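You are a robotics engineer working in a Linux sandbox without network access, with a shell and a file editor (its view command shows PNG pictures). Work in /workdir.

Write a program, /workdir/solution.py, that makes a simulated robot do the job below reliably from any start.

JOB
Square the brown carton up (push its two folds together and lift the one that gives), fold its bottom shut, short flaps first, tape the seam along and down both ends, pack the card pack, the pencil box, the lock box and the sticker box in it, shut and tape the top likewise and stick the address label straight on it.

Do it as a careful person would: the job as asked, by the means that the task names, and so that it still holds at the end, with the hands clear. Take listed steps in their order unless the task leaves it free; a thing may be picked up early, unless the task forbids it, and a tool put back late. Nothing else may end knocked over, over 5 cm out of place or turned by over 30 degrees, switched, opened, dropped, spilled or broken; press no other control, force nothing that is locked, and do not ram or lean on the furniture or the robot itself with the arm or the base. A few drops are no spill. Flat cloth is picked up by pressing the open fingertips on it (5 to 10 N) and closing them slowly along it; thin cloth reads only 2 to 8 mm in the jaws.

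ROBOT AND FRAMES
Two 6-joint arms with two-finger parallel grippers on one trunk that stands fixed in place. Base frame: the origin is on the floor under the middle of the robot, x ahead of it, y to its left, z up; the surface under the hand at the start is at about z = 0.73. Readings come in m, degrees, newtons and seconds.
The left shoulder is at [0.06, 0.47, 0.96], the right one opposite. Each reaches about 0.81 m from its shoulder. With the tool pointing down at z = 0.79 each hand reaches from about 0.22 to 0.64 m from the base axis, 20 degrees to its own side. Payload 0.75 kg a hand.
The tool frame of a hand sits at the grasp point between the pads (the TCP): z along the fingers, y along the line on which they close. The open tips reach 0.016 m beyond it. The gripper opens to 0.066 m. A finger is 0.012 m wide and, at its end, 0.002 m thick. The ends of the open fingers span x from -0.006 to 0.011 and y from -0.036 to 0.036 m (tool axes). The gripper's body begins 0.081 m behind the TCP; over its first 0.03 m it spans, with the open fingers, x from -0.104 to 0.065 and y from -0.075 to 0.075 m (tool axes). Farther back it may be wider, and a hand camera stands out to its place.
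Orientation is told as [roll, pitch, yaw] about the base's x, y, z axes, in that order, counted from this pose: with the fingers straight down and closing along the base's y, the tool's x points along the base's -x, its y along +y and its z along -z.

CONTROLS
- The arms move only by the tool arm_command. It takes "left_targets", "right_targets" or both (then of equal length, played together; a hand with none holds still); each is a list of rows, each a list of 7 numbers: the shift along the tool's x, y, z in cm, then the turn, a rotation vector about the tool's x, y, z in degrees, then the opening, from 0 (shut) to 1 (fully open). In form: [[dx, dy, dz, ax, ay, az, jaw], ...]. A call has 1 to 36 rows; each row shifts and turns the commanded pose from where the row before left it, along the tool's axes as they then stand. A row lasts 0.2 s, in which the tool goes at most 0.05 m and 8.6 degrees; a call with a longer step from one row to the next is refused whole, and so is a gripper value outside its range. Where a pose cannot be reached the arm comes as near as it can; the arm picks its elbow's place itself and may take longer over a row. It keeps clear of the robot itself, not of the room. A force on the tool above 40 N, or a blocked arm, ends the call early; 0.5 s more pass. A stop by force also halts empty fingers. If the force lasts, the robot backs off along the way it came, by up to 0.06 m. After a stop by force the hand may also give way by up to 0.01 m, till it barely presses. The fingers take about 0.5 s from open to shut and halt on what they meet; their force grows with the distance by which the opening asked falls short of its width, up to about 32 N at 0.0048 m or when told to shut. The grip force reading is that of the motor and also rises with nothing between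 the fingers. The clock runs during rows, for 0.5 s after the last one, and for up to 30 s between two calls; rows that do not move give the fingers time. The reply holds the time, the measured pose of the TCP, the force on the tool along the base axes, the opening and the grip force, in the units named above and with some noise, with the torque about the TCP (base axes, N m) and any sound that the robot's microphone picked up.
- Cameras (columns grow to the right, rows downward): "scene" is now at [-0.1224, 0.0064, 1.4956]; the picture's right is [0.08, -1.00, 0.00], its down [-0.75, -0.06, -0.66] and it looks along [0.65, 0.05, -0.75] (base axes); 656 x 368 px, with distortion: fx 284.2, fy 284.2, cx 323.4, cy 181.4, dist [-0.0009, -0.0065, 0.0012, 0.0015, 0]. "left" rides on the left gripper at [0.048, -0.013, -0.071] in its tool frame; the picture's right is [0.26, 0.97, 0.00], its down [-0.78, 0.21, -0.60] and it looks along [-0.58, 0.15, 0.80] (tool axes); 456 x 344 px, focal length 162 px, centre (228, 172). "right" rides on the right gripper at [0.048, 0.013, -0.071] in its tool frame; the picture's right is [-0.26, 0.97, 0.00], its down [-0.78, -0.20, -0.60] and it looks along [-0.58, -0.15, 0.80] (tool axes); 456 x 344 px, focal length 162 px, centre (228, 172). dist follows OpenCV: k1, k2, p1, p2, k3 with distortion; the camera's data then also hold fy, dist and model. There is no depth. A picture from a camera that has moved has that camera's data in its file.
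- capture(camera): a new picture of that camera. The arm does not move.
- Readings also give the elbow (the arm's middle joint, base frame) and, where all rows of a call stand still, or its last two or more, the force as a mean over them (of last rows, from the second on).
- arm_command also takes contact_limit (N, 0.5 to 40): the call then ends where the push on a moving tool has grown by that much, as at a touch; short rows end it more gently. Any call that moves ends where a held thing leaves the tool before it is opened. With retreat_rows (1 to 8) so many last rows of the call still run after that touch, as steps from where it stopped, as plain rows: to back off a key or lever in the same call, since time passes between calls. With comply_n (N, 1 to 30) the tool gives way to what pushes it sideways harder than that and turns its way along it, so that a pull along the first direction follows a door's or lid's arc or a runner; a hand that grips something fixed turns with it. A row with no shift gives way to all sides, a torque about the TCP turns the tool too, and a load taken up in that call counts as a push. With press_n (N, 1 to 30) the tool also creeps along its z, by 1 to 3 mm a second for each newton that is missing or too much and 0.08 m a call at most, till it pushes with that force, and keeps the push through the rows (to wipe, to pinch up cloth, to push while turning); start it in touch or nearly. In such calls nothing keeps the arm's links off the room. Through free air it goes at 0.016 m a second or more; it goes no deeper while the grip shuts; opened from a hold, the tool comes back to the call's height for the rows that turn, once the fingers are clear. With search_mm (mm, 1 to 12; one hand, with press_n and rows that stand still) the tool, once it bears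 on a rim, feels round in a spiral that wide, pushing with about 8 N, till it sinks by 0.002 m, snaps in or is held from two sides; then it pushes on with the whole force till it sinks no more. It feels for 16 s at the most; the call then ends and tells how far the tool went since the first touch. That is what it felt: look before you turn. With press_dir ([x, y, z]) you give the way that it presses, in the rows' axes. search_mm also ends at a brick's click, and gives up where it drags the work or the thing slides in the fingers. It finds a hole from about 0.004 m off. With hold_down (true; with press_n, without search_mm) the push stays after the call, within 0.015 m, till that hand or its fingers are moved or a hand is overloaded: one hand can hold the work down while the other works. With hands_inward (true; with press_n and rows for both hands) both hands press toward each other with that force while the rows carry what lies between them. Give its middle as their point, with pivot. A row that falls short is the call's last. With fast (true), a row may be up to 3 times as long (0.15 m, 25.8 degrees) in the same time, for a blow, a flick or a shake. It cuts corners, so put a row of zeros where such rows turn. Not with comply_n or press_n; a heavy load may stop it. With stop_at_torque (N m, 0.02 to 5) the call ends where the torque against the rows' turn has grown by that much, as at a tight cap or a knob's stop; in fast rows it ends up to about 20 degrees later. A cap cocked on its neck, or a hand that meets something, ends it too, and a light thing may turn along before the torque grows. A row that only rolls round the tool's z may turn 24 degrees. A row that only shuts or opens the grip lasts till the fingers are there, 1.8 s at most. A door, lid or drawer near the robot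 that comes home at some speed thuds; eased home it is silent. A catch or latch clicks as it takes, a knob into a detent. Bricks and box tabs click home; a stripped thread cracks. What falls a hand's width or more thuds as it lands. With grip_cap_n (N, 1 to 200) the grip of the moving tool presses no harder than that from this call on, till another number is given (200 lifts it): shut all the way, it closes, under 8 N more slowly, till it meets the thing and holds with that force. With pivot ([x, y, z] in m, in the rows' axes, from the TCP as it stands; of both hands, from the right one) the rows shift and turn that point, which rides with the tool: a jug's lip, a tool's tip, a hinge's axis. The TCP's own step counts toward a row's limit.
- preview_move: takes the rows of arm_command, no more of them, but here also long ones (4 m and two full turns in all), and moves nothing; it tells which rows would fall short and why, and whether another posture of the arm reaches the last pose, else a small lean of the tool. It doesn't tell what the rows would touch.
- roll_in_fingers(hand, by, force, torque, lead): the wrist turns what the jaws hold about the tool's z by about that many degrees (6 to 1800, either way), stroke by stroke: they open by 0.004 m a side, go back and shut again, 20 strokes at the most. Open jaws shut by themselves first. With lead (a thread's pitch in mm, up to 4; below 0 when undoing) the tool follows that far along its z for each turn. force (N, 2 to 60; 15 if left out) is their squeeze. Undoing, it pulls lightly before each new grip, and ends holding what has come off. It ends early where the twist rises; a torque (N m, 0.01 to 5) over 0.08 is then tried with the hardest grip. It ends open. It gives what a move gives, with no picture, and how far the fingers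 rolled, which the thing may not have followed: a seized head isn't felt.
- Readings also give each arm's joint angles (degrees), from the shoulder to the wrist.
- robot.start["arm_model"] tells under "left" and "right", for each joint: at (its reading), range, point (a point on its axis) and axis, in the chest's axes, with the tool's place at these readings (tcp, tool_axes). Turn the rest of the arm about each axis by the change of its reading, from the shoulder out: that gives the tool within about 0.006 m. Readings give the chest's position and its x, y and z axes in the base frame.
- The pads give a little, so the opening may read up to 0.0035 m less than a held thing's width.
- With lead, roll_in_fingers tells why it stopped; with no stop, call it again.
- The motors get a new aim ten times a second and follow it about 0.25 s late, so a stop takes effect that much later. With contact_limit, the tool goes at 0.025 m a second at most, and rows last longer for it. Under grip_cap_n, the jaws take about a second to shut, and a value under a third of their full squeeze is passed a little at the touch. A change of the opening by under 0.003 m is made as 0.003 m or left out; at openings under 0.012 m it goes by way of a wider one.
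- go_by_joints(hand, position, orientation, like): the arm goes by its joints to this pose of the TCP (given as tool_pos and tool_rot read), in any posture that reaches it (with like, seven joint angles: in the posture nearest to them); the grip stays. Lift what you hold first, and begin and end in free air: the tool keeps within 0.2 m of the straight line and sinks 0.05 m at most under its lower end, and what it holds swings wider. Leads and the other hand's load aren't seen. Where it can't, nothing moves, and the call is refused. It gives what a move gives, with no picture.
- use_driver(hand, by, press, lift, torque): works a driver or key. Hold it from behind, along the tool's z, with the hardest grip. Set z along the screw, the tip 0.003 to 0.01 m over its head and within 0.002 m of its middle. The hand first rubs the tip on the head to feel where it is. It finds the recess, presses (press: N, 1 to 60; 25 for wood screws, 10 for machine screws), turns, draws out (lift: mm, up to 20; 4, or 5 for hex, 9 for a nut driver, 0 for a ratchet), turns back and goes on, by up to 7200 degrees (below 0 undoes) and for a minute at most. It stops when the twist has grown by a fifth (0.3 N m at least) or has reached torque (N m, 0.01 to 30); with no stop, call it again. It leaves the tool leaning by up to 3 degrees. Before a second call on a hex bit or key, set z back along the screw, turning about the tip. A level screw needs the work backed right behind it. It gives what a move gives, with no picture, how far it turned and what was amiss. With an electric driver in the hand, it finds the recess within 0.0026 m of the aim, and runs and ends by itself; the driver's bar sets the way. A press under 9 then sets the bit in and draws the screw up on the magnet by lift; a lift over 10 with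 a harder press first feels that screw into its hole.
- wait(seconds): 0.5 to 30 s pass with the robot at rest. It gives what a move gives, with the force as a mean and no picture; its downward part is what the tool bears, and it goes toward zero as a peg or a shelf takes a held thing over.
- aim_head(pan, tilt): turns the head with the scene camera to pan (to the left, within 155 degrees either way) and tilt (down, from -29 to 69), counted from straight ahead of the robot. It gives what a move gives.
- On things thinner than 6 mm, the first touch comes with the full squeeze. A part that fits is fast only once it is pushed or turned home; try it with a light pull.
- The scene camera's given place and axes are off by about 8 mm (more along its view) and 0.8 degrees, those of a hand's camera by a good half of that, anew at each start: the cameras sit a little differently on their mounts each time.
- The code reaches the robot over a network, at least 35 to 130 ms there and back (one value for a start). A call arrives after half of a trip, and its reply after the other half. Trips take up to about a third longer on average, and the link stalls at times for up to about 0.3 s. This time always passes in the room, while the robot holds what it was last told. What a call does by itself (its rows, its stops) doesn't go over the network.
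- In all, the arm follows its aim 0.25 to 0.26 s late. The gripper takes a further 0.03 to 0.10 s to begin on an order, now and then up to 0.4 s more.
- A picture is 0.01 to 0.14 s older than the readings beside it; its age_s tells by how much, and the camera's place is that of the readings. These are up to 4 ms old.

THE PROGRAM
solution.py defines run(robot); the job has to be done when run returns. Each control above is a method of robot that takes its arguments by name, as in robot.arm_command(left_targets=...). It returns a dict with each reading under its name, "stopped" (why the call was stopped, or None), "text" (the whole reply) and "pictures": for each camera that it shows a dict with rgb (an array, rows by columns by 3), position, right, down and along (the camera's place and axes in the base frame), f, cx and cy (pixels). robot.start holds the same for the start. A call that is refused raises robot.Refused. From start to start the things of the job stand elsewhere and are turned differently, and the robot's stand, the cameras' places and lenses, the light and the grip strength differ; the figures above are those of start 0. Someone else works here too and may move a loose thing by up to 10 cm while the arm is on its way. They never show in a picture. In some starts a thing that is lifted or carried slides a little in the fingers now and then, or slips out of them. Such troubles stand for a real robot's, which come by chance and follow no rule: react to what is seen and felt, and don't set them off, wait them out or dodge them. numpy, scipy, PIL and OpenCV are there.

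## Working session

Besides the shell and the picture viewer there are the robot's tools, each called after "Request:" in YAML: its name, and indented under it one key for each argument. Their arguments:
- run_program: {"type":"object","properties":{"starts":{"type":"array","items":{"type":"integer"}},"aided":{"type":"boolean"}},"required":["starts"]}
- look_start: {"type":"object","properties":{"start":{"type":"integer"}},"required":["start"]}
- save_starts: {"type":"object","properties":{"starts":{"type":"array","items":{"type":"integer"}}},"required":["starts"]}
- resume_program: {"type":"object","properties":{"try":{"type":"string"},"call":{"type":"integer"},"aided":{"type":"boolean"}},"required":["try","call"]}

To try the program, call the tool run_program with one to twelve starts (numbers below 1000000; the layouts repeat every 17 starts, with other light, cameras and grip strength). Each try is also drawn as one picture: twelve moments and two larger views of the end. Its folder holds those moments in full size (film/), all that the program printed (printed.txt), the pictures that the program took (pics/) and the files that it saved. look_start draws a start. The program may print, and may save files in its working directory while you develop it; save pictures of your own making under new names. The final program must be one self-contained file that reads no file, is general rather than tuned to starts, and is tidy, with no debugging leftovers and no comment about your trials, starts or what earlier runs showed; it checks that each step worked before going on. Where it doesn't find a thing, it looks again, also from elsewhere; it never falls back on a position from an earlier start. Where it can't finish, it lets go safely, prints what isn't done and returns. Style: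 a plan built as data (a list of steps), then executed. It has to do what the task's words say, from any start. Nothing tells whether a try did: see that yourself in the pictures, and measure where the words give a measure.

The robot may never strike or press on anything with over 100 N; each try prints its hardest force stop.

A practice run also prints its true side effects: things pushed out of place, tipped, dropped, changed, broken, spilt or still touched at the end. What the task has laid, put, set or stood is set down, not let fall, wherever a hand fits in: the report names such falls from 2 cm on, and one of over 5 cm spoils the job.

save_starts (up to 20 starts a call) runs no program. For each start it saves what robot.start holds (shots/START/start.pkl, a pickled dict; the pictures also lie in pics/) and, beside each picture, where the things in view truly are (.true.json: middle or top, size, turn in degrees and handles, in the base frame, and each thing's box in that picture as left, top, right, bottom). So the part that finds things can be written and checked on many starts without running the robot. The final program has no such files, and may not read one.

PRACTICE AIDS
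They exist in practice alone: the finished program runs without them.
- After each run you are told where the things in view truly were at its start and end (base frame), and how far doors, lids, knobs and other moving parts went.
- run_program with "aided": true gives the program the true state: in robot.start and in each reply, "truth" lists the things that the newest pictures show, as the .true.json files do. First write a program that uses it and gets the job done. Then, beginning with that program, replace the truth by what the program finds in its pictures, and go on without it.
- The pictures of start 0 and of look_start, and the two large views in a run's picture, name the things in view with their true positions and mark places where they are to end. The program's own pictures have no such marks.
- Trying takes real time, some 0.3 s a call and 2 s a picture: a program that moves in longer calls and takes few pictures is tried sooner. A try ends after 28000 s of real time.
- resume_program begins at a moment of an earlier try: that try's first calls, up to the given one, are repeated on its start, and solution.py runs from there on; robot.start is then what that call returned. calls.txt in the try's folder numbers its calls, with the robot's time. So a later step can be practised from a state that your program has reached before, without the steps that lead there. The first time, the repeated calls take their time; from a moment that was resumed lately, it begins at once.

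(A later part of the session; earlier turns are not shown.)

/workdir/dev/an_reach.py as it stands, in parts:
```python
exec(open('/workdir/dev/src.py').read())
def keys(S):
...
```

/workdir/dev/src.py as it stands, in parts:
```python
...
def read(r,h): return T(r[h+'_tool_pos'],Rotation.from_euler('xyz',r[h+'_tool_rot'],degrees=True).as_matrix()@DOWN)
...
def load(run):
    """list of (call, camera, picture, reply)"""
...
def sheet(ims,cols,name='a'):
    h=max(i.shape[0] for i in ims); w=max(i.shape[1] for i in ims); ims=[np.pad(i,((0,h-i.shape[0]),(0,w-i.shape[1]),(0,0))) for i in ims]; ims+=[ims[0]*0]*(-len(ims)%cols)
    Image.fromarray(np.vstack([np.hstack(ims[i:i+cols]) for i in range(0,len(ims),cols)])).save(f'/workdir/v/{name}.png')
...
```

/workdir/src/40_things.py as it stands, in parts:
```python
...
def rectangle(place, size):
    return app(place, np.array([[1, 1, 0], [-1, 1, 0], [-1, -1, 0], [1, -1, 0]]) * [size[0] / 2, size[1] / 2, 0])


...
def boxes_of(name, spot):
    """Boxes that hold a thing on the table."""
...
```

View /workdir/start0/pics/000_scene.png

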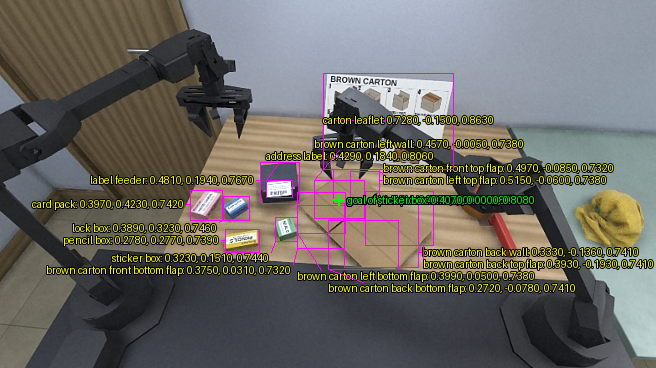

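```bash
cd /workdir; cat dev/layouts.py; python3 -c "
import pickle,numpy as np
np.set_printoptions(precision=3,suppress=True,linewidth=200)
W=pickle.load(open('dev/worlds.pkl','rb'))
for k,(s,h) in sorted(W.items()):
    print(k,' '.join(f'{n[:4]} {v[0]*100:.0f},{v[1]*100:.0f},{v[2]:.0f}' for n,v in s.items() if v is not None))
"; ls runs | head -80 | tr '\n' ' '; ls runs/070*; 
```

```text
import json,numpy as np,cv2,sys
sys.path.insert(0,'/workdir')
from PIL import Image
def truth(n):
    tr={}
    for c in('right','left','scene'):
        for t in json.load(open(f'/workdir/shots/{n}/pics/000_{c}.true.json'))['things']: tr[t['name']]=t
    return tr
if __name__=='__main__':
  ims=[]
  for n in range(17):
    tr=truth(n); im=np.full((260,400,3),255,np.uint8); S=300
    P=lambda x,y:(int(200-y*S),int(270-x*S))
    for x in np.arange(0,1,.1): cv2.line(im,P(x,-.7),P(x,.7),(225,225,225))
    for y in np.arange(-.6,.7,.1): cv2.line(im,P(0,y),P(1,y),(225,225,225) if abs(y)>.01 else (170,170,170))
    cv2.line(im,P(.17,-.7),P(.17,.7),(0,0,0)); cv2.line(im,P(.5,-.7),P(.5,.7),(170,170,170))
    def rect(c,s,yaw,col,off=(0,0)):
        a=np.radians(yaw); R=np.array([[np.cos(a),-np.sin(a)],[np.sin(a),np.cos(a)]])
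        q=[np.array(c[:2])+R@(np.array([i*s[0]/2,j*s[1]/2])+off) for i,j in((1,1),(1,-1),(-1,-1),(-1,1))]
        cv2.polylines(im,[np.array([P(*p) for p in q])],True,col,1,cv2.LINE_AA)
    for k,col in{'card pack':(255,0,200),'pencil box':(200,160,0),'lock box':(0,0,255),'sticker box':(0,160,0),'label feeder':(0,0,0),'address label':(120,120,120),'carton leaflet':(90,90,90),'red tape gun':(255,0,0)}.items():
        if k in tr: rect(tr[k]['centre'],tr[k]['size'],tr[k]['yaw'],col)
    if 'red tape gun' in tr: cv2.circle(im,P(*tr['red tape gun']['handles'][0][:2]),3,(255,0,0),-1)
    c=tr['brown carton inside']; rect(c['top'],(.36,.244),c['yaw'],(150,90,30),(.075,.04))
    cv2.putText(im,str(n),(5,20),0,.7,(0,0,0)); ims.append(im)
    f=lambda k:(tr[k]['centre'][:2],tr[k]['yaw']) if k in tr else None
    print(n,'feeder',f('label feeder'),'leaflet',f('carton leaflet'),'gun',f('red tape gun'),'carton',c['top'][:2],c['yaw'])
  ims+=[ims[0]*0]*3
  Image.fromarray(np.vstack([np.hstack(ims[i:i+4]) for i in range(0,20,4)])).save('/workdir/v/a.png')
0 card 40,42,-14 penc 28,28,106 lock 39,32,-43 stic 32,15,-155 flat 44,-3,-44 gun 43,-47,3 feed 48,19,11 leaf 73,-15,-3
1 card 42,9,20 penc 36,19,-179 lock 31,10,-22 stic 54,9,92 flat 49,-18,14 gun 47,-61,-8 feed 66,7,15 leaf 81,-34,-7
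2 card 33,18,138 penc 42,0,-109 lock 46,17,-12 stic 32,3,61 flat 33,-22,6 gun 41,-56,36 feed 60,5,-6 leaf 74,-38,-4
3 card 23,7,90 penc 23,19,-130 lock 37,18,-114 stic 32,7,-90 flat 36,-14,-17 gun 45,-60,-7 feed 56,11,18 leaf 70,-28,-4
4 card 27,14,-98 penc 40,7,-7 lock 32,25,62 stic 47,26,-93 flat 39,-12,0 gun 41,-53,10 feed 58,11,0 leaf 77,-25,0
5 card 36,5,-109 penc 48,2,134 lock 33,18,126 stic 50,18,69 flat 44,-18,0 gun 46,-58,10 feed 63,6,0 leaf 81,-30,0
6 card 41,24,15 penc 51,4,-113 lock 51,13,0 stic 31,1,-122 flat 51,-19,-13 gun 48,-61,11 feed 65,14,30 leaf 75,-26,-7
7 card 39,-2,-67 penc 51,-3,86 lock 34,16,-77 stic 44,18,-127 flat 44,-22,0 gun 46,-63,10 feed 63,1,0 leaf 81,-35,0
8 card 43,30,-21 penc 54,10,105 lock 38,3,-77 stic 40,20,-108 flat 49,-12,0 gun 51,-53,10 feed 68,11,0 leaf 87,-25,0
9 card 45,10,72 penc 34,12,105 lock 49,23,178 stic 29,30,-57 flat 41,-14,-21 gun 41,-57,22 feed 58,8,-11 leaf 73,-28,0
10 card 40,12,142 penc 38,34,-3 lock 34,27,172 stic 59,2,108 flat 32,-12,20 gun 42,-51,1 feed 58,15,9 leaf 76,-26,-4
11 card 43,31,121 penc 44,17,156 lock 32,30,-75 stic 29,12,-159 flat 33,-6,2 gun 44,-38,9 feed 60,19,-3 leaf 77,-12,-1
12 card 28,12,-87 penc 47,30,163 lock 36,30,152 stic 47,18,128 flat 39,-8,0 gun 41,-48,10 feed 58,16,0 leaf 75,-20,-1
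13 card 32,1,-82 penc 43,5,82 lock 37,18,-16 stic 51,20,-141 flat 34,-18,13 gun 47,-56,24 feed 58,3,24 leaf 80,-19,-6
14 card 38,12,-87 penc 55,7,-6 lock 48,23,33 stic 48,32,-27 flat 49,-8,0 gun 51,-48,10 feed 68,16,0 leaf 86,-20,0
15 card 28,-8,-132 penc 40,5,-128 lock 47,-7,-179 stic 41,17,117 flat 44,-26,-9 gun 41,-63,10 feed 58,1,0 leaf 76,-34,0
16 card 27,8,-86 penc 30,26,88 lock 42,16,114 stic 50,26,-9 flat 42,-10,-12 gun 45,-52,-12 feed 60,9,-14 leaf 79,-25,0
002_start7 003_start7 004_start7 005_start7 006_start12 007_start12 008_start12 009_start12 009_start3 010_start12 011_start12 012_start12 013_start12 014_start12 015_start12 016_start12 017_start12 018_start12 019_start12 020_start12 021_start12 022_start12 023_start12 024_start12 025_start12 026_start12 027_start12 028_start12 029_start12 030_start12 031_start12 032_start12 033_start12 034_start12 035_start12 036_start12 037_start12 038_start12 039_start12 040_start12 041_start12 042_start12 043_start12 044_start12 045_start12 046_start12 047_start12 048_start12 049_start12 050_start12 051_start12 052_start12 053_start12 054_start12 055_start12 056_start12 057_start12 058_start12 059_start12 060_start12 061_start12 062_start12 063_start12 064_start12 065_start12 066_start12 067_start12 068_start12 069_start12 070_start12 071_start12 071_start16 071_start21 071_start29 071_start4 071_start9 072_start17 072_start18 072_start19 072_start20 calls.txt
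film
film.png
log.pkl
marks.pkl
pics
printed.txt
solution.py
```

```bash
cd /workdir; cat > dev/topview.py <<'EOF'
exec(open('/workdir/dev/src.py').read())
WORLDS=pickle.load(open('/workdir/dev/worlds.pkl','rb'))
COL={'card pack':(255,0,200),'pencil box':(200,160,0),'lock box':(0,0,255),'sticker box':(0,160,0),'feeder':(0,0,0),'leaflet':(150,150,150),'gun':(255,0,0),'flat':(150,90,30)}
class Top:
    def __init__(s,hull=None,S=330,tag=''):
        s.S=S; s.im=np.full((int(.72*S),int(1.25*S),3),255,np.uint8)
        for x in np.arange(.1,.9,.1): s.line([[x,-.8],[x,.8]],(230,230,230))
        for y in np.arange(-.7,.7,.1): s.line([[0,y],[1,y]],(230,230,230) if abs(y)>.01 else (180,180,180))
        if hull is not None: s.line(hull[:,0],(0,150,150),True)
        cv2.putText(s.im,str(tag),(5,20),0,.6,(0,0,0))
    def P(s,p): p=np.asarray(p)[...,:2]; return np.stack([(.52-p[...,1])*s.S,(.85-p[...,0])*s.S],-1)
    def line(s,p,col,closed=False): cv2.polylines(s.im,[(s.P(p)*16).astype(np.int32)],closed,col,1,cv2.LINE_AA,4)
    def box(s,b,col): s.line(rectangle(*b),col,True)
    def things(s,spots,fade=0):
        for n,v in spots.items():
            if v is not None:
                for b in boxes_of(n,v): s.box(b,tuple(int(c+(255-c)*fade) for c in COL[n]))
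if __name__=='__main__':
    ims=[]
    for k,(sp,h) in sorted(WORLDS.items()):
        t=Top(h,tag=k); t.things(sp); ims.append(t.im)
    sheet(ims,4)
EOF
python3 dev/topview.py
```

```text
(no output)
```

View /workdir/v/a.png

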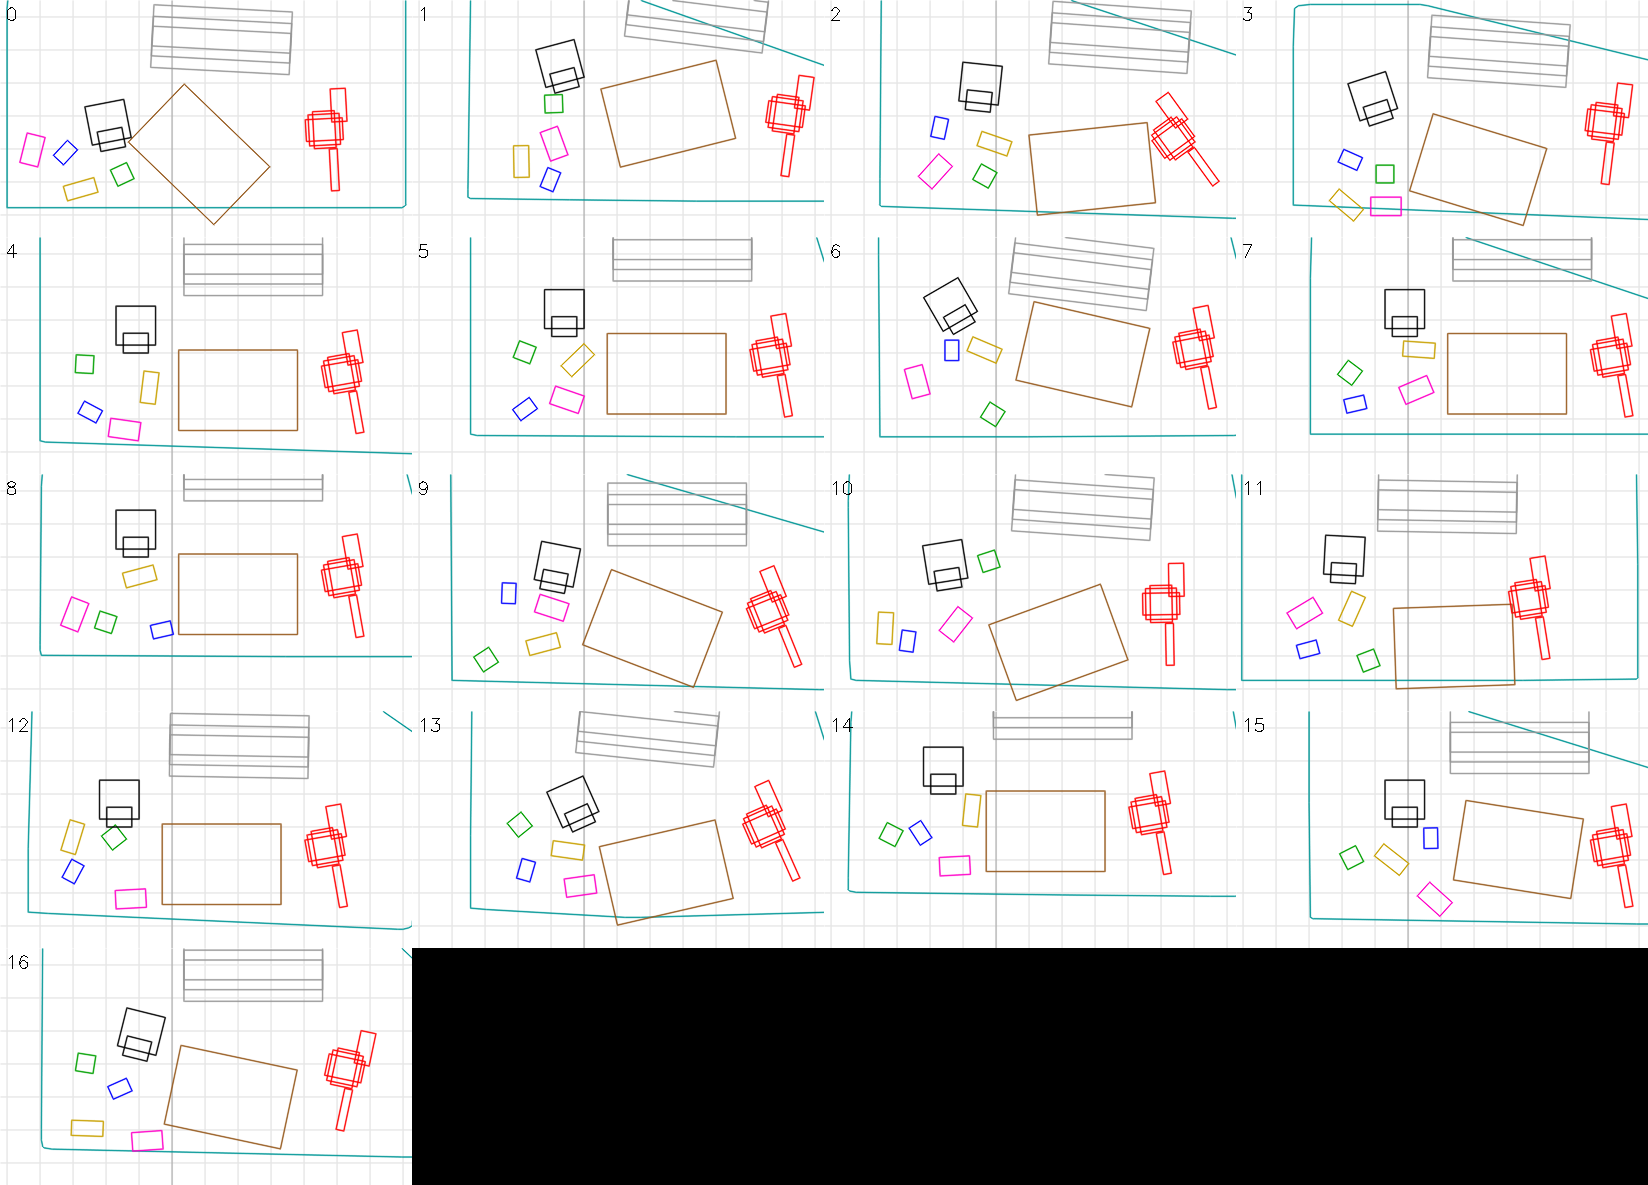

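```bash
cd /workdir; cut -c1-150 runs/019*/printed.txt | head -60; sed -n 90,140p dev/mot.py; cat dev/g.py | head -60
```

```text
#2 3s over r at 387,-162,803 err -0,3,7 F 1,1,2 gap 65.9 q 43,32,96,1,52,-2
#3 5s press r at 388,-160,760 err 1,4,11 F -5,-6,15 gap 65.9 q 43,37,96,1,46,-2
#4 7s drag r at 398,-126,761 err 11,-6,12 F -4,-10,14 gap 65.1 q 45,41,87,0,51,1
#5 8s up r at 385,-124,796 err -2,-4,-10 F 0,-1,-3 gap 65.9 q 47,37,86,0,58,2
#7 12s over l at 401,87,800 err 3,-1,6 F 1,-0,2 gap 45.9 q 45,38,86,12,47,-54
#7 12s over r at 391,-322,791 err 0,6,-2 F 4,1,-2 gap 45.9 q 12,21,123,38,38,-108
#8 13s down l at 401,86,769 err 3,1,3 F -1,1,2 gap 45.9 q 45,41,86,13,44,-54
#8 13s down r at 394,-320,773 err 3,3,4 F -1,-0,2 gap 45.9 q 12,24,123,42,35,-112
#9 16s touch l at 400,87,745 err 2,1,-0 F 0,1,1 gap 45.9 q 45,44,86,14,41,-56
#10 18s touch r at 394,-320,750 err 2,3,-0 F -1,-1,1 gap 45.9 q 12,28,123,46,32,-117
#11 20s in l at 402,68,747 err 4,6,2 F -6,6,2 gap 45.9 q 46,46,82,13,44,-53
#11 20s in r at 394,-319,750 err 3,-8,-1 F -6,-8,7 gap 45.1 q 13,28,123,46,32,-115
#12 23s lift r at 393,-304,783 err 1,-11,-9 F -0,-6,-4 gap 45.9 q 15,23,122,39,35,-104
   TRUE  LW=2 inside[0.358, -0.033, 0.817] y-90.0 t
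#14 24s  r at 394,-301,784 err 3,-15,-8 F -0,-8,-4 gap 45.9 q 16,23,122,38,36,-103
   TRUE  LW=2 inside[0.359, -0.031, 0.817] y-90.0 t
#16 26s  r at 395,-300,785 err 5,-19,-9 F -0,-12,-3 gap 45.9 q 16,23,121,38,35,-102
   TRUE  LW=2 inside[0.359, -0.029, 0.817] y-90.0 t
#18 27s  r at 395,-298,785 err 6,-24,-9 F -0,-14,-4 gap 45.9 q 16,23,121,37,35,-101
   TRUE  LW=2 inside[0.359, -0.028, 0.817] y-91.0 t
#20 28s  r at 394,-295,786 err 7,-27,-9 F -1,-16,-2 gap 45.9 q 17,23,121,37,35,-100
   TRUE  LW=15 inside[0.359, -0.035, 0.808] y-91.0 t
#22 30s 35 l at 406,79,745 err 9,12,-1 F 2,5,6 gap 45.1 q 43,44,87,22,38,-63
#22 30s 35 r at 393,-285,819 err 1,-11,-8 F -1,-6,-3 gap 45.9 q 19,18,119,30,40,-90
   TRUE  LW=24 carton[0.402, -0.036, 0.735] y-90.0 t1 inside[0.363, -0.034, 0.812] y-90.0 t
#24 34s 80 l at 406,79,746 err 8,4,5 F -0,2,2 gap 46.2 q 36,44,100,83,35,-127
#24 34s 80 r at 399,-185,895 err 5,-8,6 F -7,-9,6 gap 46.2 q 36,18,98,10,57,-57
   TRUE  LW=75 carton[0.408, -0.035, 0.735] y-89.0 t2 inside[0.369, -0.038, 0.812] y-89.0 t
   TRUE  LW=75 carton[0.408, -0.035, 0.735] y-89.0 t2
#28 37s 105 l at 399,75,777 err 1,4,-10 F 5,-3,-5 gap 45.9 q 34,42,104,93,43,-135
#28 37s 105 r at 399,-147,901 err 5,-7,2 F -6,-6,0 gap 45.9 q 43,26,84,0,70,-45
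   TRUE  LW=99 carton[0.406, -0.037, 0.752] y-86.0 t11
   TRUE  LW=99 carton[0.406, -0.037, 0.752] y-86.0 t11
#32 40s 135 l at 400,59,823 err 2,3,-6 F 1,0,-1 gap 45.9 q 33,42,105,105,55,-145
#32 40s 135 r at 398,-100,896 err 3,-3,4 F -7,-7,2 gap 46.2 q 48,33,73,0,74,-42
   TRUE  LW=131 carton[0.408, -0.046, 0.777] y-87.0 t25
   TRUE  LW=131 carton[0.408, -0.046, 0.777] y-87.0 t25 inside[0.372, -0.081, 0.847] y-87.0 t
#36 42s 110 l at 398,77,774 err 0,3,3 F -5,3,3 gap 45.9 q 33,44,105,100,48,-145
#36 42s 110 r at 398,-113,899 err 4,5,3 F 5,6,6 gap 45.9 q 46,30,77,0,72,-42
   TRUE  LW=111 carton[0.408, -0.037, 0.751] y-86.0 t10
#38 44s 90 l at 401,83,746 err 3,4,7 F -6,6,10 gap 45.5 q 34,46,103,92,40,-137
#38 44s 90 r at 400,-151,900 err 6,2,3 F 6,4,6 gap 45.9 q 43,26,85,0,69,-46
   TRUE  LW=87 carton[0.412, -0.038, 0.732] y-88.0 t0
#40 46s off l at 402,83,746 err 3,-5,12 F -1,0,6 gap 45.9 q 34,46,103,93,40,-138
#40 46s off r at 396,-211,888 err 3,2,-6 F 5,5,-1 gap 45.9 q 38,20,97,0,64,-51
   TRUE  LW=71 carton[0.412, -0.038, 0.732] y-89.0 t0
   TRUE  LW=71 carton[0.412, -0.038, 0.732] y-89.0 t0
#44 55s off l at 401,83,746 err 3,-10,12 F 2,-4,4 gap 45.9 q 34,46,103,93,40,-138
#44 55s off r at 394,-261,864 err 2,3,-4 F 5,3,-1 gap 45.9 q 32,17,106,0,57,-57
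   TRUE  LW=71 carton[0.412, -0.038, 0.732] y-89.0 t0
   TRUE  LW=71 carton[0.412, -0.038, 0.732] y-89.0 t0
real 102                                                                                                                                              
        if q0 is None: q0=s.q(h)
        n=1
        while True:
            P=[T(*fk(h,q0+(q1-q0)*i/n)) for i in range(n+1)]
            if all(d<=step and a<=turn for d,a in(dist(A,B) for A,B in zip([s.cmd[h]]+P[1:],P[1:]))) and np.abs(q1-q0).max()/n<=10: return P[1:]
            n+=1
    def swing(s,h,M,like=None,jaw=None,step=0.04,turn=8.,**opt):
        return s.play({h:s.jpath(h,M,like,step,turn)},None if jaw is None else {h:jaw},check=False,**opt)
    def grip(s,h,j,rows=3,**opt): return s.play({h:[s.cmd[h]]*rows},{h:j},check=False,**opt)
    def state(s,tag=''):
        o=[]
        for n,t in s.fresh.items():
            if 'now' in t:
                if 'flap' in n and abs(t['now'])<1.5 or 'back wall' in n and 'brown carton left wall' in s.fresh or 'right wall' in n and 'brown carton left wall' in s.fresh: continue
                o.append(''.join(w[0] for w in n.split()[2:]).upper()+f"={t['now']:.0f}")
            elif n in('brown carton','brown carton inside') or ('tape' in n and (n!='red tape gun' or t.get('tilt'))): o.append(f"{n.split()[-1]}{t.get('centre',t.get('top'))} y{t.get('yaw')} t{t.get('tilt','')}")
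        print('   TRUE',tag,' '.join(sorted(o)))
def look_from(h,eye,target,up=Z):
    """tool pose that puts the hand camera at eye, looking at target a little below the fingertips"""
    s=SIDE[h]; a=unit(np.subtract(target,eye)); r=unit(np.cross(up,a)); C=np.array([r,np.cross(a,r),a]).T
    Ct=np.array([unit([-.26*s,.97,0]),unit([-.78,-.2*s,-.6]),unit([-.58,-.15*s,.8])]).T; u,_,v=np.linalg.svd(Ct); Ct=u@v
    R=C@Rx(-14)@Ct.T
    return T(np.array(eye)-R@[.048,.013*s,-.071],R)
def run(robot):
    robot=Log(robot); b=Bot(robot); robot.bot=b
    if 'INIT' in globals():
        import base64; b.__dict__.update(pickle.loads(base64.b64decode(INIT)))
    try: body(b)
    except Exception:
        import traceback; traceback.print_exc(file=__import__('sys').stdout)
    finally: robot.save(); pickle.dump(b.marks,open('marks.pkl','wb')); print('real',round(time.time()-robot.t0),' '*1800)
def true_gun(b,guess):
    from scipy.optimize import least_squares
    g=b.fresh['red tape gun']; d=np.subtract(g['handles'][0],g['centre'])
    def res(v):
        R=rotm(v)@guess
        return np.r_[(R@[-.0937,-.017,0]-d)*1000,wrap(np.degrees(np.arctan2(R[1,0],R[0,0]))-g['yaw'])*np.hypot(R[0,0],R[1,0])*2,(np.degrees(np.arccos(R[2,2]))-g['tilt'])*2,v*.01]
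    r=least_squares(res,np.zeros(3)); return T(g['centre'],rotm(r.x)@guess)
def flat_frame(b):
    w=b.truth['brown carton left wall']; c=b.truth['brown carton inside']; R=Rz(c['yaw']+90)
    return T(np.array([*c['top'][:2],0.73])+R@[0.04,0,0],R)
def tip(p,R,off=(0,0,.016)): return T(np.asarray(p,float)-R@off,R)
def snap(b,*cams):
    for c in cams or ['scene']: b.pic(c)
    b.state()

def touch(b,h,d,limit=6,step=.003,tag='touch'):
    hit=not b.move(h,sh(b.cmd[h],d),step=step,contact_limit=limit,tag=tag)
    return hit
def carton(b):
    """frame at the front wall's middle: x to the top flaps, y to the left wall"""
RC=np.array([.141,-.05,0])
def gunpose(S,s,z,t,x=0):
    R=Rz(90)@np.array([-X,Z,Y]).T@Rz(-t)
    return S@T(np.array([x,-s,z])-R@RC,R)
def gstate(b,S,*cams):
    snap(b,*cams)
    if 'red tape gun' not in b.fresh: print('   no gun'); return
    G=true_gun(b,(b.at('right')@inv(b.mem['H']))[:3,:3]); H=inv(G)@b.at('right'); K=inv(S)@G
    print('   roller',(app(K,RC)*1000).round(0),'gx',K[:3,0],'gz',K[:3,2],'H',(H[:3,3]*1000).round(0),rotv(H[:3,:3]@Rz(180)@R0).round(0),[n for n in b.fresh if 'carton' not in n and 'tape' in n and 'gun' not in n]); return H
```

```bash
cd /workdir; cut -c1-150 runs/008*/printed.txt | head -50; echo; cut -c1-150 runs/035*/printed.txt | head -24; cat dev/e7.py
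```

```text
[ 0.387 -0.075  0.73 ]
#2 3s over r at 387,-162,802 err 0,3,6 F 1,1,2 gap 65.9 q 43,32,95,0,52,-2
#3 5s press r at 388,-161,760 err 1,4,11 F -5,-6,15 gap 65.9 q 43,37,96,0,46,-2
#4 8s drag r at 398,-106,761 err 11,-6,12 F -3,-9,13 gap 65.1 q 47,44,82,0,53,3
#5 9s up r at 385,-105,795 err -2,-5,-11 F 0,-1,-3 gap 65.9 q 48,40,82,0,60,3
   TRUE  BBF=0 BTF=0 BW=178 FBF=0 FTF=0 LBF=0 LTF=0 LW=2 inside[0.356, -0.021, 0.808] y-91.0 t
[ 0.396 -0.022  0.73 ]
#7 12s over l at 399,115,810 err 1,-5,6 F 1,-1,2 gap 52.9 q 38,31,100,33,38,-78
#7 12s over r at 389,-320,803 err -1,4,-2 F 4,1,-2 gap 52.9 q 11,20,124,42,40,-111
#8 15s down l at 399,117,745 err 0,2,4 F -6,5,7 gap 52.5 q 38,40,100,40,32,-86
#8 15s down r at 392,-317,749 err 1,1,9 F -13,-8,24 gap 51.1 q 11,29,124,53,33,-124
   TRUE  BBF=0 BTF=0 BW=178 FTF=0 LBF=0 LTF=0 LW=2 RBF=-0 RW=2 inside[0.356, -0.021, 0.808] y-91.0 t
   STOP stopped in row 6 (right hand): the force on the tool passed its limit at 42 N (the readings are from after the stop); the commanded pose is no
#11 17s in l at 406,111,745 err 8,-0,4 F 1,-0,4 gap 52.9 q 38,41,97,38,32,-83
#11 17s in r at 392,-316,750 err 1,-0,10 F -2,-2,5 gap 52.2 q 11,29,124,53,33,-122
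   TRUE  BBF=0 BTF=0 BW=178 FTF=0 LBF=0 LTF=0 LW=2 RBF=-0 RW=2 inside[0.356, -0.021, 0.808] y-91.0 t
#13 20s in l at 408,95,746 err 10,10,6 F -8,11,6 gap 53.3 q 40,42,94,36,33,-78
#13 20s in r at 397,-288,751 err 5,-14,11 F -6,-11,6 gap 53.3 q 16,29,122,53,31,-116
   TRUE  BBF=0 BTF=0 BW=178 FBF=0 FTF=0 LBF=0 LTF=0 LW=2 RBF=-0 RW=2 inside[0.357, -0.017, 0.808] y-91.0 t
#15 21s in l at 411,96,747 err 14,15,6 F -9,15,9 gap 53.3 q 40,42,93,35,34,-78
#15 21s in r at 403,-287,752 err 11,-23,11 F -6,-15,7 gap 53.3 q 16,30,121,52,31,-114
   TRUE  BTF=0 BW=178 FTF=0 LBF=0 LTF=0 LW=2 RBF=-0 RTF=-0 RW=2 carton[0.398, -0.018, 0.732] y-91.0 t0 inside[0.359, -0.017, 0.808] y-91.0 t
#19 23s arc5 r at 398,-286,755 err 6,-23,-1 F -0,-10,-5 gap 53.3 q 17,29,120,49,32,-111
   TRUE  BTF=0 BW=178 FTF=0 LBF=0 LTF=0 LW=2 RBF=-0 RTF=-0 RW=2 carton[0.398, -0.018, 0.733] y-92.0 t0 inside[0.359, -0.016, 0.809] y-92.0 t
#21 24s arc10 r at 400,-284,768 err 8,-23,0 F 2,-11,-4 gap 53.3 q 17,27,120,47,33,-108
   TRUE  BTF=0 BW=178 FTF=0 LBF=0 LTF=0 LW=2 RBF=-0 RTF=-0 RW=2 carton[0.398, -0.018, 0.736] y-92.0 t3 inside[0.359, -0.013, 0.813] y-92.0 t
#23 25s arc15 r at 399,-283,780 err 7,-24,1 F 1,-12,-3 gap 53.3 q 17,25,120,45,34,-105
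   TRUE  BTF=0 BW=178 FTF=0 LBF=0 LTF=0 LW=2 RBF=-0 RTF=-0 RW=2 carton[0.399, -0.017, 0.74] y-92.0 t4 inside[0.359, -0.01, 0.816] y-92.0 t
#25 27s arc30 r at 402,-277,812 err 10,-31,-1 F -1,-16,-2 gap 53.3 q 18,20,119,39,38,-97
   TRUE  BTF=0 BW=178 FTF=0 LBF=0 LTF=0 LW=2 RBF=-0 RTF=-0 RW=2 carton[0.399, -0.016, 0.749] y-92.0 t9 inside[0.36, -0.002, 0.825] y-92.0 t
#27 29s arc50 r at 405,-240,853 err 12,-24,5 F -3,-11,2 gap 53.3 q 23,17,114,34,43,-86
   TRUE  BTF=-0 BW=136 FTF=0 LBF=0 LTF=-0 LW=44 RBF=-0 RTF=-0 RW=44 carton[0.4, -0.018, 0.732] y-92.0 t0 inside[0.361, -0.017, 0.808] y-92.0 t
#29 31s arc70 r at 409,-194,888 err 16,-16,16 F -5,-9,8 gap 53.6 q 29,16,107,31,46,-76
   TRUE  BTF=-0 BW=114 FTF=0 LBF=0 LTF=-0 LW=66 RBF=-0 RTF=-0 RW=66 carton[0.401, -0.019, 0.732] y-91.0 t0 inside[0.362, -0.018, 0.808] y-91.0 t
#31 33s arc90 r at 418,-166,897 err 24,-33,18 F -12,-22,15 gap 54.4 q 32,19,101,27,48,-69
   TRUE  BTF=-0 BW=104 FTF=0 LBF=0 LTF=-0 LW=76 RBF=-0 RTF=-0 RW=76 carton[0.408, -0.017, 0.732] y-90.0 t0 inside[0.368, -0.017, 0.809] y-90.0 t
   TRUE  BBF=-0 BTF=-0 BW=104 FBF=0 LBF=0 LTF=-0 LW=76 RBF=-0 RTF=-0 RW=76 carton[0.408, -0.017, 0.732] y-90.0 t0
#35 37s off r at 398,-250,890 err 6,-2,5 F 6,3,-1 gap 53.3 q 22,11,114,32,49,-85
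   TRUE  BBF=-0 BTF=-0 BW=155 FBF=0 LBF=0 LTF=-0 LW=25 RBF=-0 RW=25 carton[0.403, -0.031, 0.732] y-90.0 t0 inside[0.363, -0.031, 0.808] y-90.0 t
   TRUE  BBF=-0 BTF=-0 BW=155 FBF=0 LBF=0 LTF=-0 LW=25 RBF=-0 RW=25 carton[0.403, -0.032, 0.732] y-90.0 t0 inside[0.363, -0.032, 0.808] y-90.0 t
real 63                                                                                                                                               

#48 78s  l at 398,242,931 err -0,-2,-3 F 3,-1,-2 gap 45.9 q 12,10,118,61,59,-116
#48 78s  r at 393,-302,901 err 1,1,-7 F 1,2,-2 gap 45.9 q 26,10,108,1,62,-62
#49 79s  r at 392,-304,997 err 0,-1,-11 F 0,1,-3 gap 45.9 q 26,4,97,1,80,-63
#51 83s over r at 280,-95,951 err 5,-0,5 F 1,1,2 gap 65.9 q 78,5,131,-100,43,54
#52 85s in r at 306,-97,887 err 3,-3,1 F -3,-3,3 gap 65.9 q 73,16,132,-117,44,72
#53 86s pinch r at 308,-98,905 err 5,-4,-6 F -0,-1,-3 gap 3.0 q 72,13,131,-113,42,66
#54 92s lift r at 486,-73,987 err 1,-3,-3 F -11,-6,-4 gap 2.2 q 36,40,47,22,82,-54
   TRUE  BBF=-3 LW=66 carton[0.342, -0.029, 0.868] y-91.0 t91 inside[0.419, -0.025, 0.905] y-91.0 t
#56 94s down r at 496,-75,976 err 11,-5,14 F 5,1,12 gap 2.2 q 35,40,49,23,78,-56
   TRUE  LW=66 carton[0.348, -0.027, 0.866] y-91.0 t95
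S [ 0.411 -0.09   0.73 ] [ 0.488 -0.09   0.86 ]
#58 96s over l at 428,83,975 err -1,4,1 F -6,4,-1 gap 0.0 q 34,21,87,43,55,-78
#59 98s in l at 432,37,954 err 4,7,0 F -6,6,-1 gap 0.0 q 39,28,80,42,52,-73
   TRUE  LBF=3 LW=90 carton[0.335, -0.087, 0.872] y-91.0 t95
#61 100s to20 l at 434,21,952 err 6,9,0 F -6,9,-1 gap 0.0 q 40,30,76,41,52,-70
   TRUE  LBF=5 LW=103 carton[0.339, -0.122, 0.875] y-91.0 t95
#63 102s off l at 430,59,961 err 2,-1,-8 F 5,-6,-2 gap 0.0 q 37,25,83,42,54,-75
   TRUE  LBF=2 LW=78 carton[0.339, -0.056, 0.869] y-91.0 t95
#65 103s  l at 432,46,954 err 3,7,-0 F -6,6,0 gap 0.0 q 38,27,82,42,52,-74
#66 106s to45 l at 430,1,942 err 2,7,-1 F -6,9,0 gap 0.0 q 42,33,73,40,51,-68
   TRUE  LBF=5 LW=119 carton[0.354, -0.161, 0.876] y-91.0 t95 inside[0.433, -0.159, 0.91] y-91.0 t
#68 107s off l at 431,29,970 err 3,-0,-8 F 6,-6,0 gap 0.0 q 40,28,76,40,54,-68
   TRUE  LBF=4 LW=95 carton[0.336, -0.1, 0.873] y-91.0 t95
#70 109s  l at 428,39,949 err 0,-1,-5 F 5,-4,-0 gap 0.0 q 39,28,81,42,52,-73
def body(b):
    C=flat_frame(b); print(C[:3,3])
    b.call('aim_head',pan=-8,tilt=52)
    D=lambda y,z: C@tip([0,y,z],Rz(45)@R0)
    b.swing('right',D(-.09,.05),tag='over'); b.move('right',D(-.09,.003),step=.008,tag='press'); b.move('right',D(-.055,.003),step=.008,tag='drag')
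    b.move('right',D(-.055,.06),tag='up'); snap(b); C=flat_frame(b); print(C[:3,3])
    RL=lambda t:Rz(-90)@Ry(-t)@R0; RR=lambda t:Rz(90)@Ry(-t)@R0
    L=lambda y,z,t=30: C@tip([0,y,z],RL(t)); R=lambda y,z,t=25: C@tip([0,y,z],RR(t))
    b.play({'left':b.jpath('left',L(.125,.06)),'right':b.jpath('right',R(-.28,.06))},{'left':.7,'right':.7},tag='over')
    b.move2([L(.125,.025)],[R(-.28,.025)],step=.008,tag='down'); 
    touch(b,'left',[0,0,-.035]); touch(b,'right',[0,0,-.035])
    zl=app(inv(C)@b.at('left'),[0,0,.016])[2]; zr=app(inv(C)@b.at('right'),[0,0,.016])[2]; print('table',zl,zr)
    b.move2([L(.10,zl-.005)],[R(-.232,zr-.003)],step=.004,tag='in'); snap(b)
    b.move2([L(.095,zl-.006)],[R(-.225,zr+.04)],step=.004,tag='lift'); snap(b)
    for k in range(1,4):
        b.move2([L(.095-.003*k,zl-.006)],[R(-.225+.008*k,zr+.04+.012*k)],step=.004,tag='squeeze'); snap(b)
        if b.truth['brown carton left wall']['now']>10: break
    def both(th,psi,sl,sr,tl,tr,push):
        u=np.array([np.cos(np.radians(psi)),np.sin(np.radians(psi))]); a=np.radians(th-psi); w=np.array([-np.cos(a),np.sin(a)])
        H=np.array([-.105,0]); pl=H+.21*u+sl*w; pr=H+sr*w; d=unit(pl-pr)*push/2
        return L(*(pl-d+[0,zl]),tl),R(*(pr+d+[0,zr]),tr)
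    def go(a,c,n,tag):
        P=[both(*(np.array(a)+(np.array(c)-a)*(i+1)/n)) for i in range(n)]
        b.move2([p[0] for p in P],[p[1] for p in P],step=.008,turn=4,tag=tag); snap(b); return c
    s=(50,0,0,.14,35,30,.012); go(s,s,1,'50')
    s=go(s,(75,0,.005,.13,45,40,.012),4,'75')
    s=go(s,(85,0,.045,.13,65,55,.012),4,'85')
    s=go(s,(110,10,.045,.13,70,60,.02),4,'110')
    s=go(s,(135,25,.045,.13,70,60,.025),4,'135')
    s=go(s,(90,0,.045,.13,65,55,.015),6,'90')
    s=go(s,(80,0,.045,.13,65,55,-.04),2,'off')
    b.call('wait',seconds=5); snap(b)
```

```bash
cd /workdir; cat dev/e42.py dev/t_tune.py; cut -c1-170 runs/073_start30/log.txt 2>/dev/null | head -30; ls runs/073_start30
```

```text
SURVEY = {
    "left": [[24, 35, 78, 44, 73, -144], [65, 3, 101, -18, 59, -38], [51, 0, 144, 159, 20, -13], [40, 46, 41, 23, 99, 10], [13, 30, 98, 66, 69, 91], [64, 1, 114, -19, 29, 163]],
    "right": [[35, 44, 52, 12, 91, -117], [16, 25, 99, 45, 69, -59], [40, -3, 148, 131, 19, -16], [67, -2, 112, -30, 58, -57], [55, 6, 103, -6, 54, 58], [6, 30, 94, 53, 77, 104]]}
def body(robot):
    H=Hands(robot); H.room['all']=(on_table([.45,0,0]),(.56,1.4,.08)); H.room['leaflet']=(on_table([.7,-.2,0]),(.22,.6,.3))
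    H.call('aim_head',pan=-6,tilt=50)
    for h in SIDE: H.anchor(h)
    H.rest(); H.view('scene')
    for k in range(6):
        H.travel({h:pose_at(h,SURVEY[h][k]) for h in SIDE}); H.view('left'); H.view('right')
    H.rest(); H.view('scene'); H.settle('left','right',within=.001)
    H.travel({'right':T([.36,-.45,.95],DOWN@Rz(180))}); H.view('right'); H.settle('right',within=.001)
    H.grip({'left':0,'right':0}); H.view('left'); H.view('right')
exec(open('/workdir/dev/src.py').read())
def one(n):
    L=load(SURVEYS[n]); tr=true_spots(truth_of(L))
    class R: start=pickle.load(open('/workdir/runs/'+SURVEYS[n]+'/log.pkl','rb'))[0][2]
    H=Hands(R); V=[]
    for i,c,p,r in [x for x in L if x[0]>0][:13]:
        v=View(p,camera_place(p)); v.name,v.told=c,v.place; V.append(v)
    t=time.time(); spots={k:find(V[:1],k) for k in tr}
    f=tune(H,V,spots); t=time.time()-t
    out=f"{n} {f.score:.2f}/{f.seen} {t:.0f}s "+' | '.join(f"{k[:4]} {','.join(f'{x:.0f}' for x in miss(k,s,tr[k]))}" for k,s in zip(spots,f.values[30:].reshape(-1,3)))
    g=Fit(V,f.shape,np.r_[np.zeros(30),np.ravel(list(tr.values()))],np.r_[f.spread[:30],[.0003,.0003,.4]*7],f.places,start=np.r_[f.values[:30],np.ravel([s-miss(k,s,tr[k])/[1000,1000,1] for k,s in zip(spots,f.values[30:].reshape(-1,3))])],rounds=0)
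    g.guess[30:]=g.values[30:]
    for _ in range(5): g.refine()
    d=[]
    for k,h in enumerate(SIDE):
        for M in(T([.38,0,.8],DOWN),T([.38,0,.92],Rx(45*SIDE[h])@DOWN),T([.4,-.25*SIDE[h],.76],DOWN)):
            d.append((app(H.true(h,M,f.values[18+6*k:24+6*k]),.016*Z)-app(H.true(h,M,g.values[18+6*k:24+6*k]),.016*Z))*1000)
    pickle.dump((f.values,g.values),open(f'/tmp/cal{n}.pkl','wb'))
    if len(sys.argv)>1: sheet([draw(v,f.shape(f.values),p,s=1) for v,p in zip(V[1:],f.places(f.values)[1:])],4)
    return out+f' || {g.score:.2f} tips {np.abs(d).max(0).round(1)}'
if __name__=='__main__':
    import multiprocessing as mp
    cv2.setNumThreads(1)
    for o in mp.Pool(2).imap(one,[int(a) for a in sys.argv[1:]] or [n for n in range(17) if n not in (12,16)]): print(o)
#4 5s body:travel l 346,361,990 e -1,1,-3 F 5,-2,2 g 66.0 | r 345,-362,990 e -2,-1,-4 F 4,3,1 g 66.0 | 
#6 10s body:travel l 458,151,896 e -2,4,-9 F -6,2,1 g 66.0 | r 465,-136,898 e -2,-2,-11 F -10,-6,-0 g 66.0 | 
#9 14s body:travel l 289,108,993 e 0,2,-8 F 3,-6,1 g 66.0 | r 421,-231,880 e -2,-3,-10 F 7,1,-3 g 66.0 | 
#13 24s body:travel l 290,148,898 e -1,3,-5 F 3,-4,-2 g 66.0 | r 301,-204,882 e -2,-3,-5 F 4,2,-2 g 66.0 | 
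#17 34s body:travel l 422,70,948 e 1,3,-10 F -9,8,-2 g 66.0 | r 286,-155,977 e -0,-3,-8 F -2,-4,-1 g 66.0 | 
#20 39s body:travel l 455,205,890 e -3,2,-12 F 6,-1,-2 g 66.0 | r 321,-128,956 e -2,-3,-8 F -4,-5,-2 g 66.0 | 
#23 44s body:travel l 287,77,969 e -2,4,-7 F 2,-5,-0 g 66.0 | r 461,-275,891 e -3,-3,-9 F -6,-0,0 g 66.0 | 
#26 49s body:travel l 345,363,990 e -2,2,-3 F 4,-2,1 g 66.0 | r 346,-363,990 e -1,-2,-4 F 5,0,2 g 66.0 | 
#28 50s body:settle l 346,361,993 e -1,1,-0 F -1,-0,-2 g 66.0 | r 345,-360,992 e -2,1,-2 F 0,-1,-3 g 66.0 | 
#29 51s body:settle l 348,361,994 e 1,0,1 F -0,-1,-2 g 66.0 | r 346,-361,994 e -0,-1,0 F -1,1,-3 g 66.0 | 
#30 57s body:travel r 358,-450,946 e -2,0,-4 F -3,-0,-0 g 66.0 | 
   SHORT right hand o row 1 (row 1: joint 6 at its end (1 is at the shoulder); short by 0.011 m and 2.0 degrees)
Traceback (most recent call last):
  File "solution.py", line 729, in run
    try: (globals().get('body') or _run)(LOG)
         ~~~~~~~~~~~~~~~~~~~~~~~~~~~~~~~^^^^^
  File "solution.py", line 744, in body
    H.travel({'right':T([.36,-.45,.95],DOWN@Rz(180))}); H.view('right'); H.settle('right',within=.001)
                                                                         ~~~~~~~~^^^^^^^^^^^^^^^^^^^^^
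  File "solution.py", line 606, in settle
    self.play({hand: [self.aim[hand]] for hand in off})
    ~~~~~~~~~^^^^^^^^^^^^^^^^^^^^^^^^^^^^^^^^^^^^^^^^^^
  File "solution.py", line 706, in play
    n = len(s.heard); ok = _play(s, paths, jaws, **o); fr = sys._getframe(1)
                           ~~~~~^^^^^^^^^^^^^^^^^^^^^
  File "solution.py", line 572, in play
    raise Trouble(f"the {short[0]} arm fell short of its aim")
<run_path>.Trouble: the right arm fell short of its aim
real 59
calls.txt
film
film.png
log.pkl
log.txt
marks.pkl
pics
printed.txt
solution.py
```

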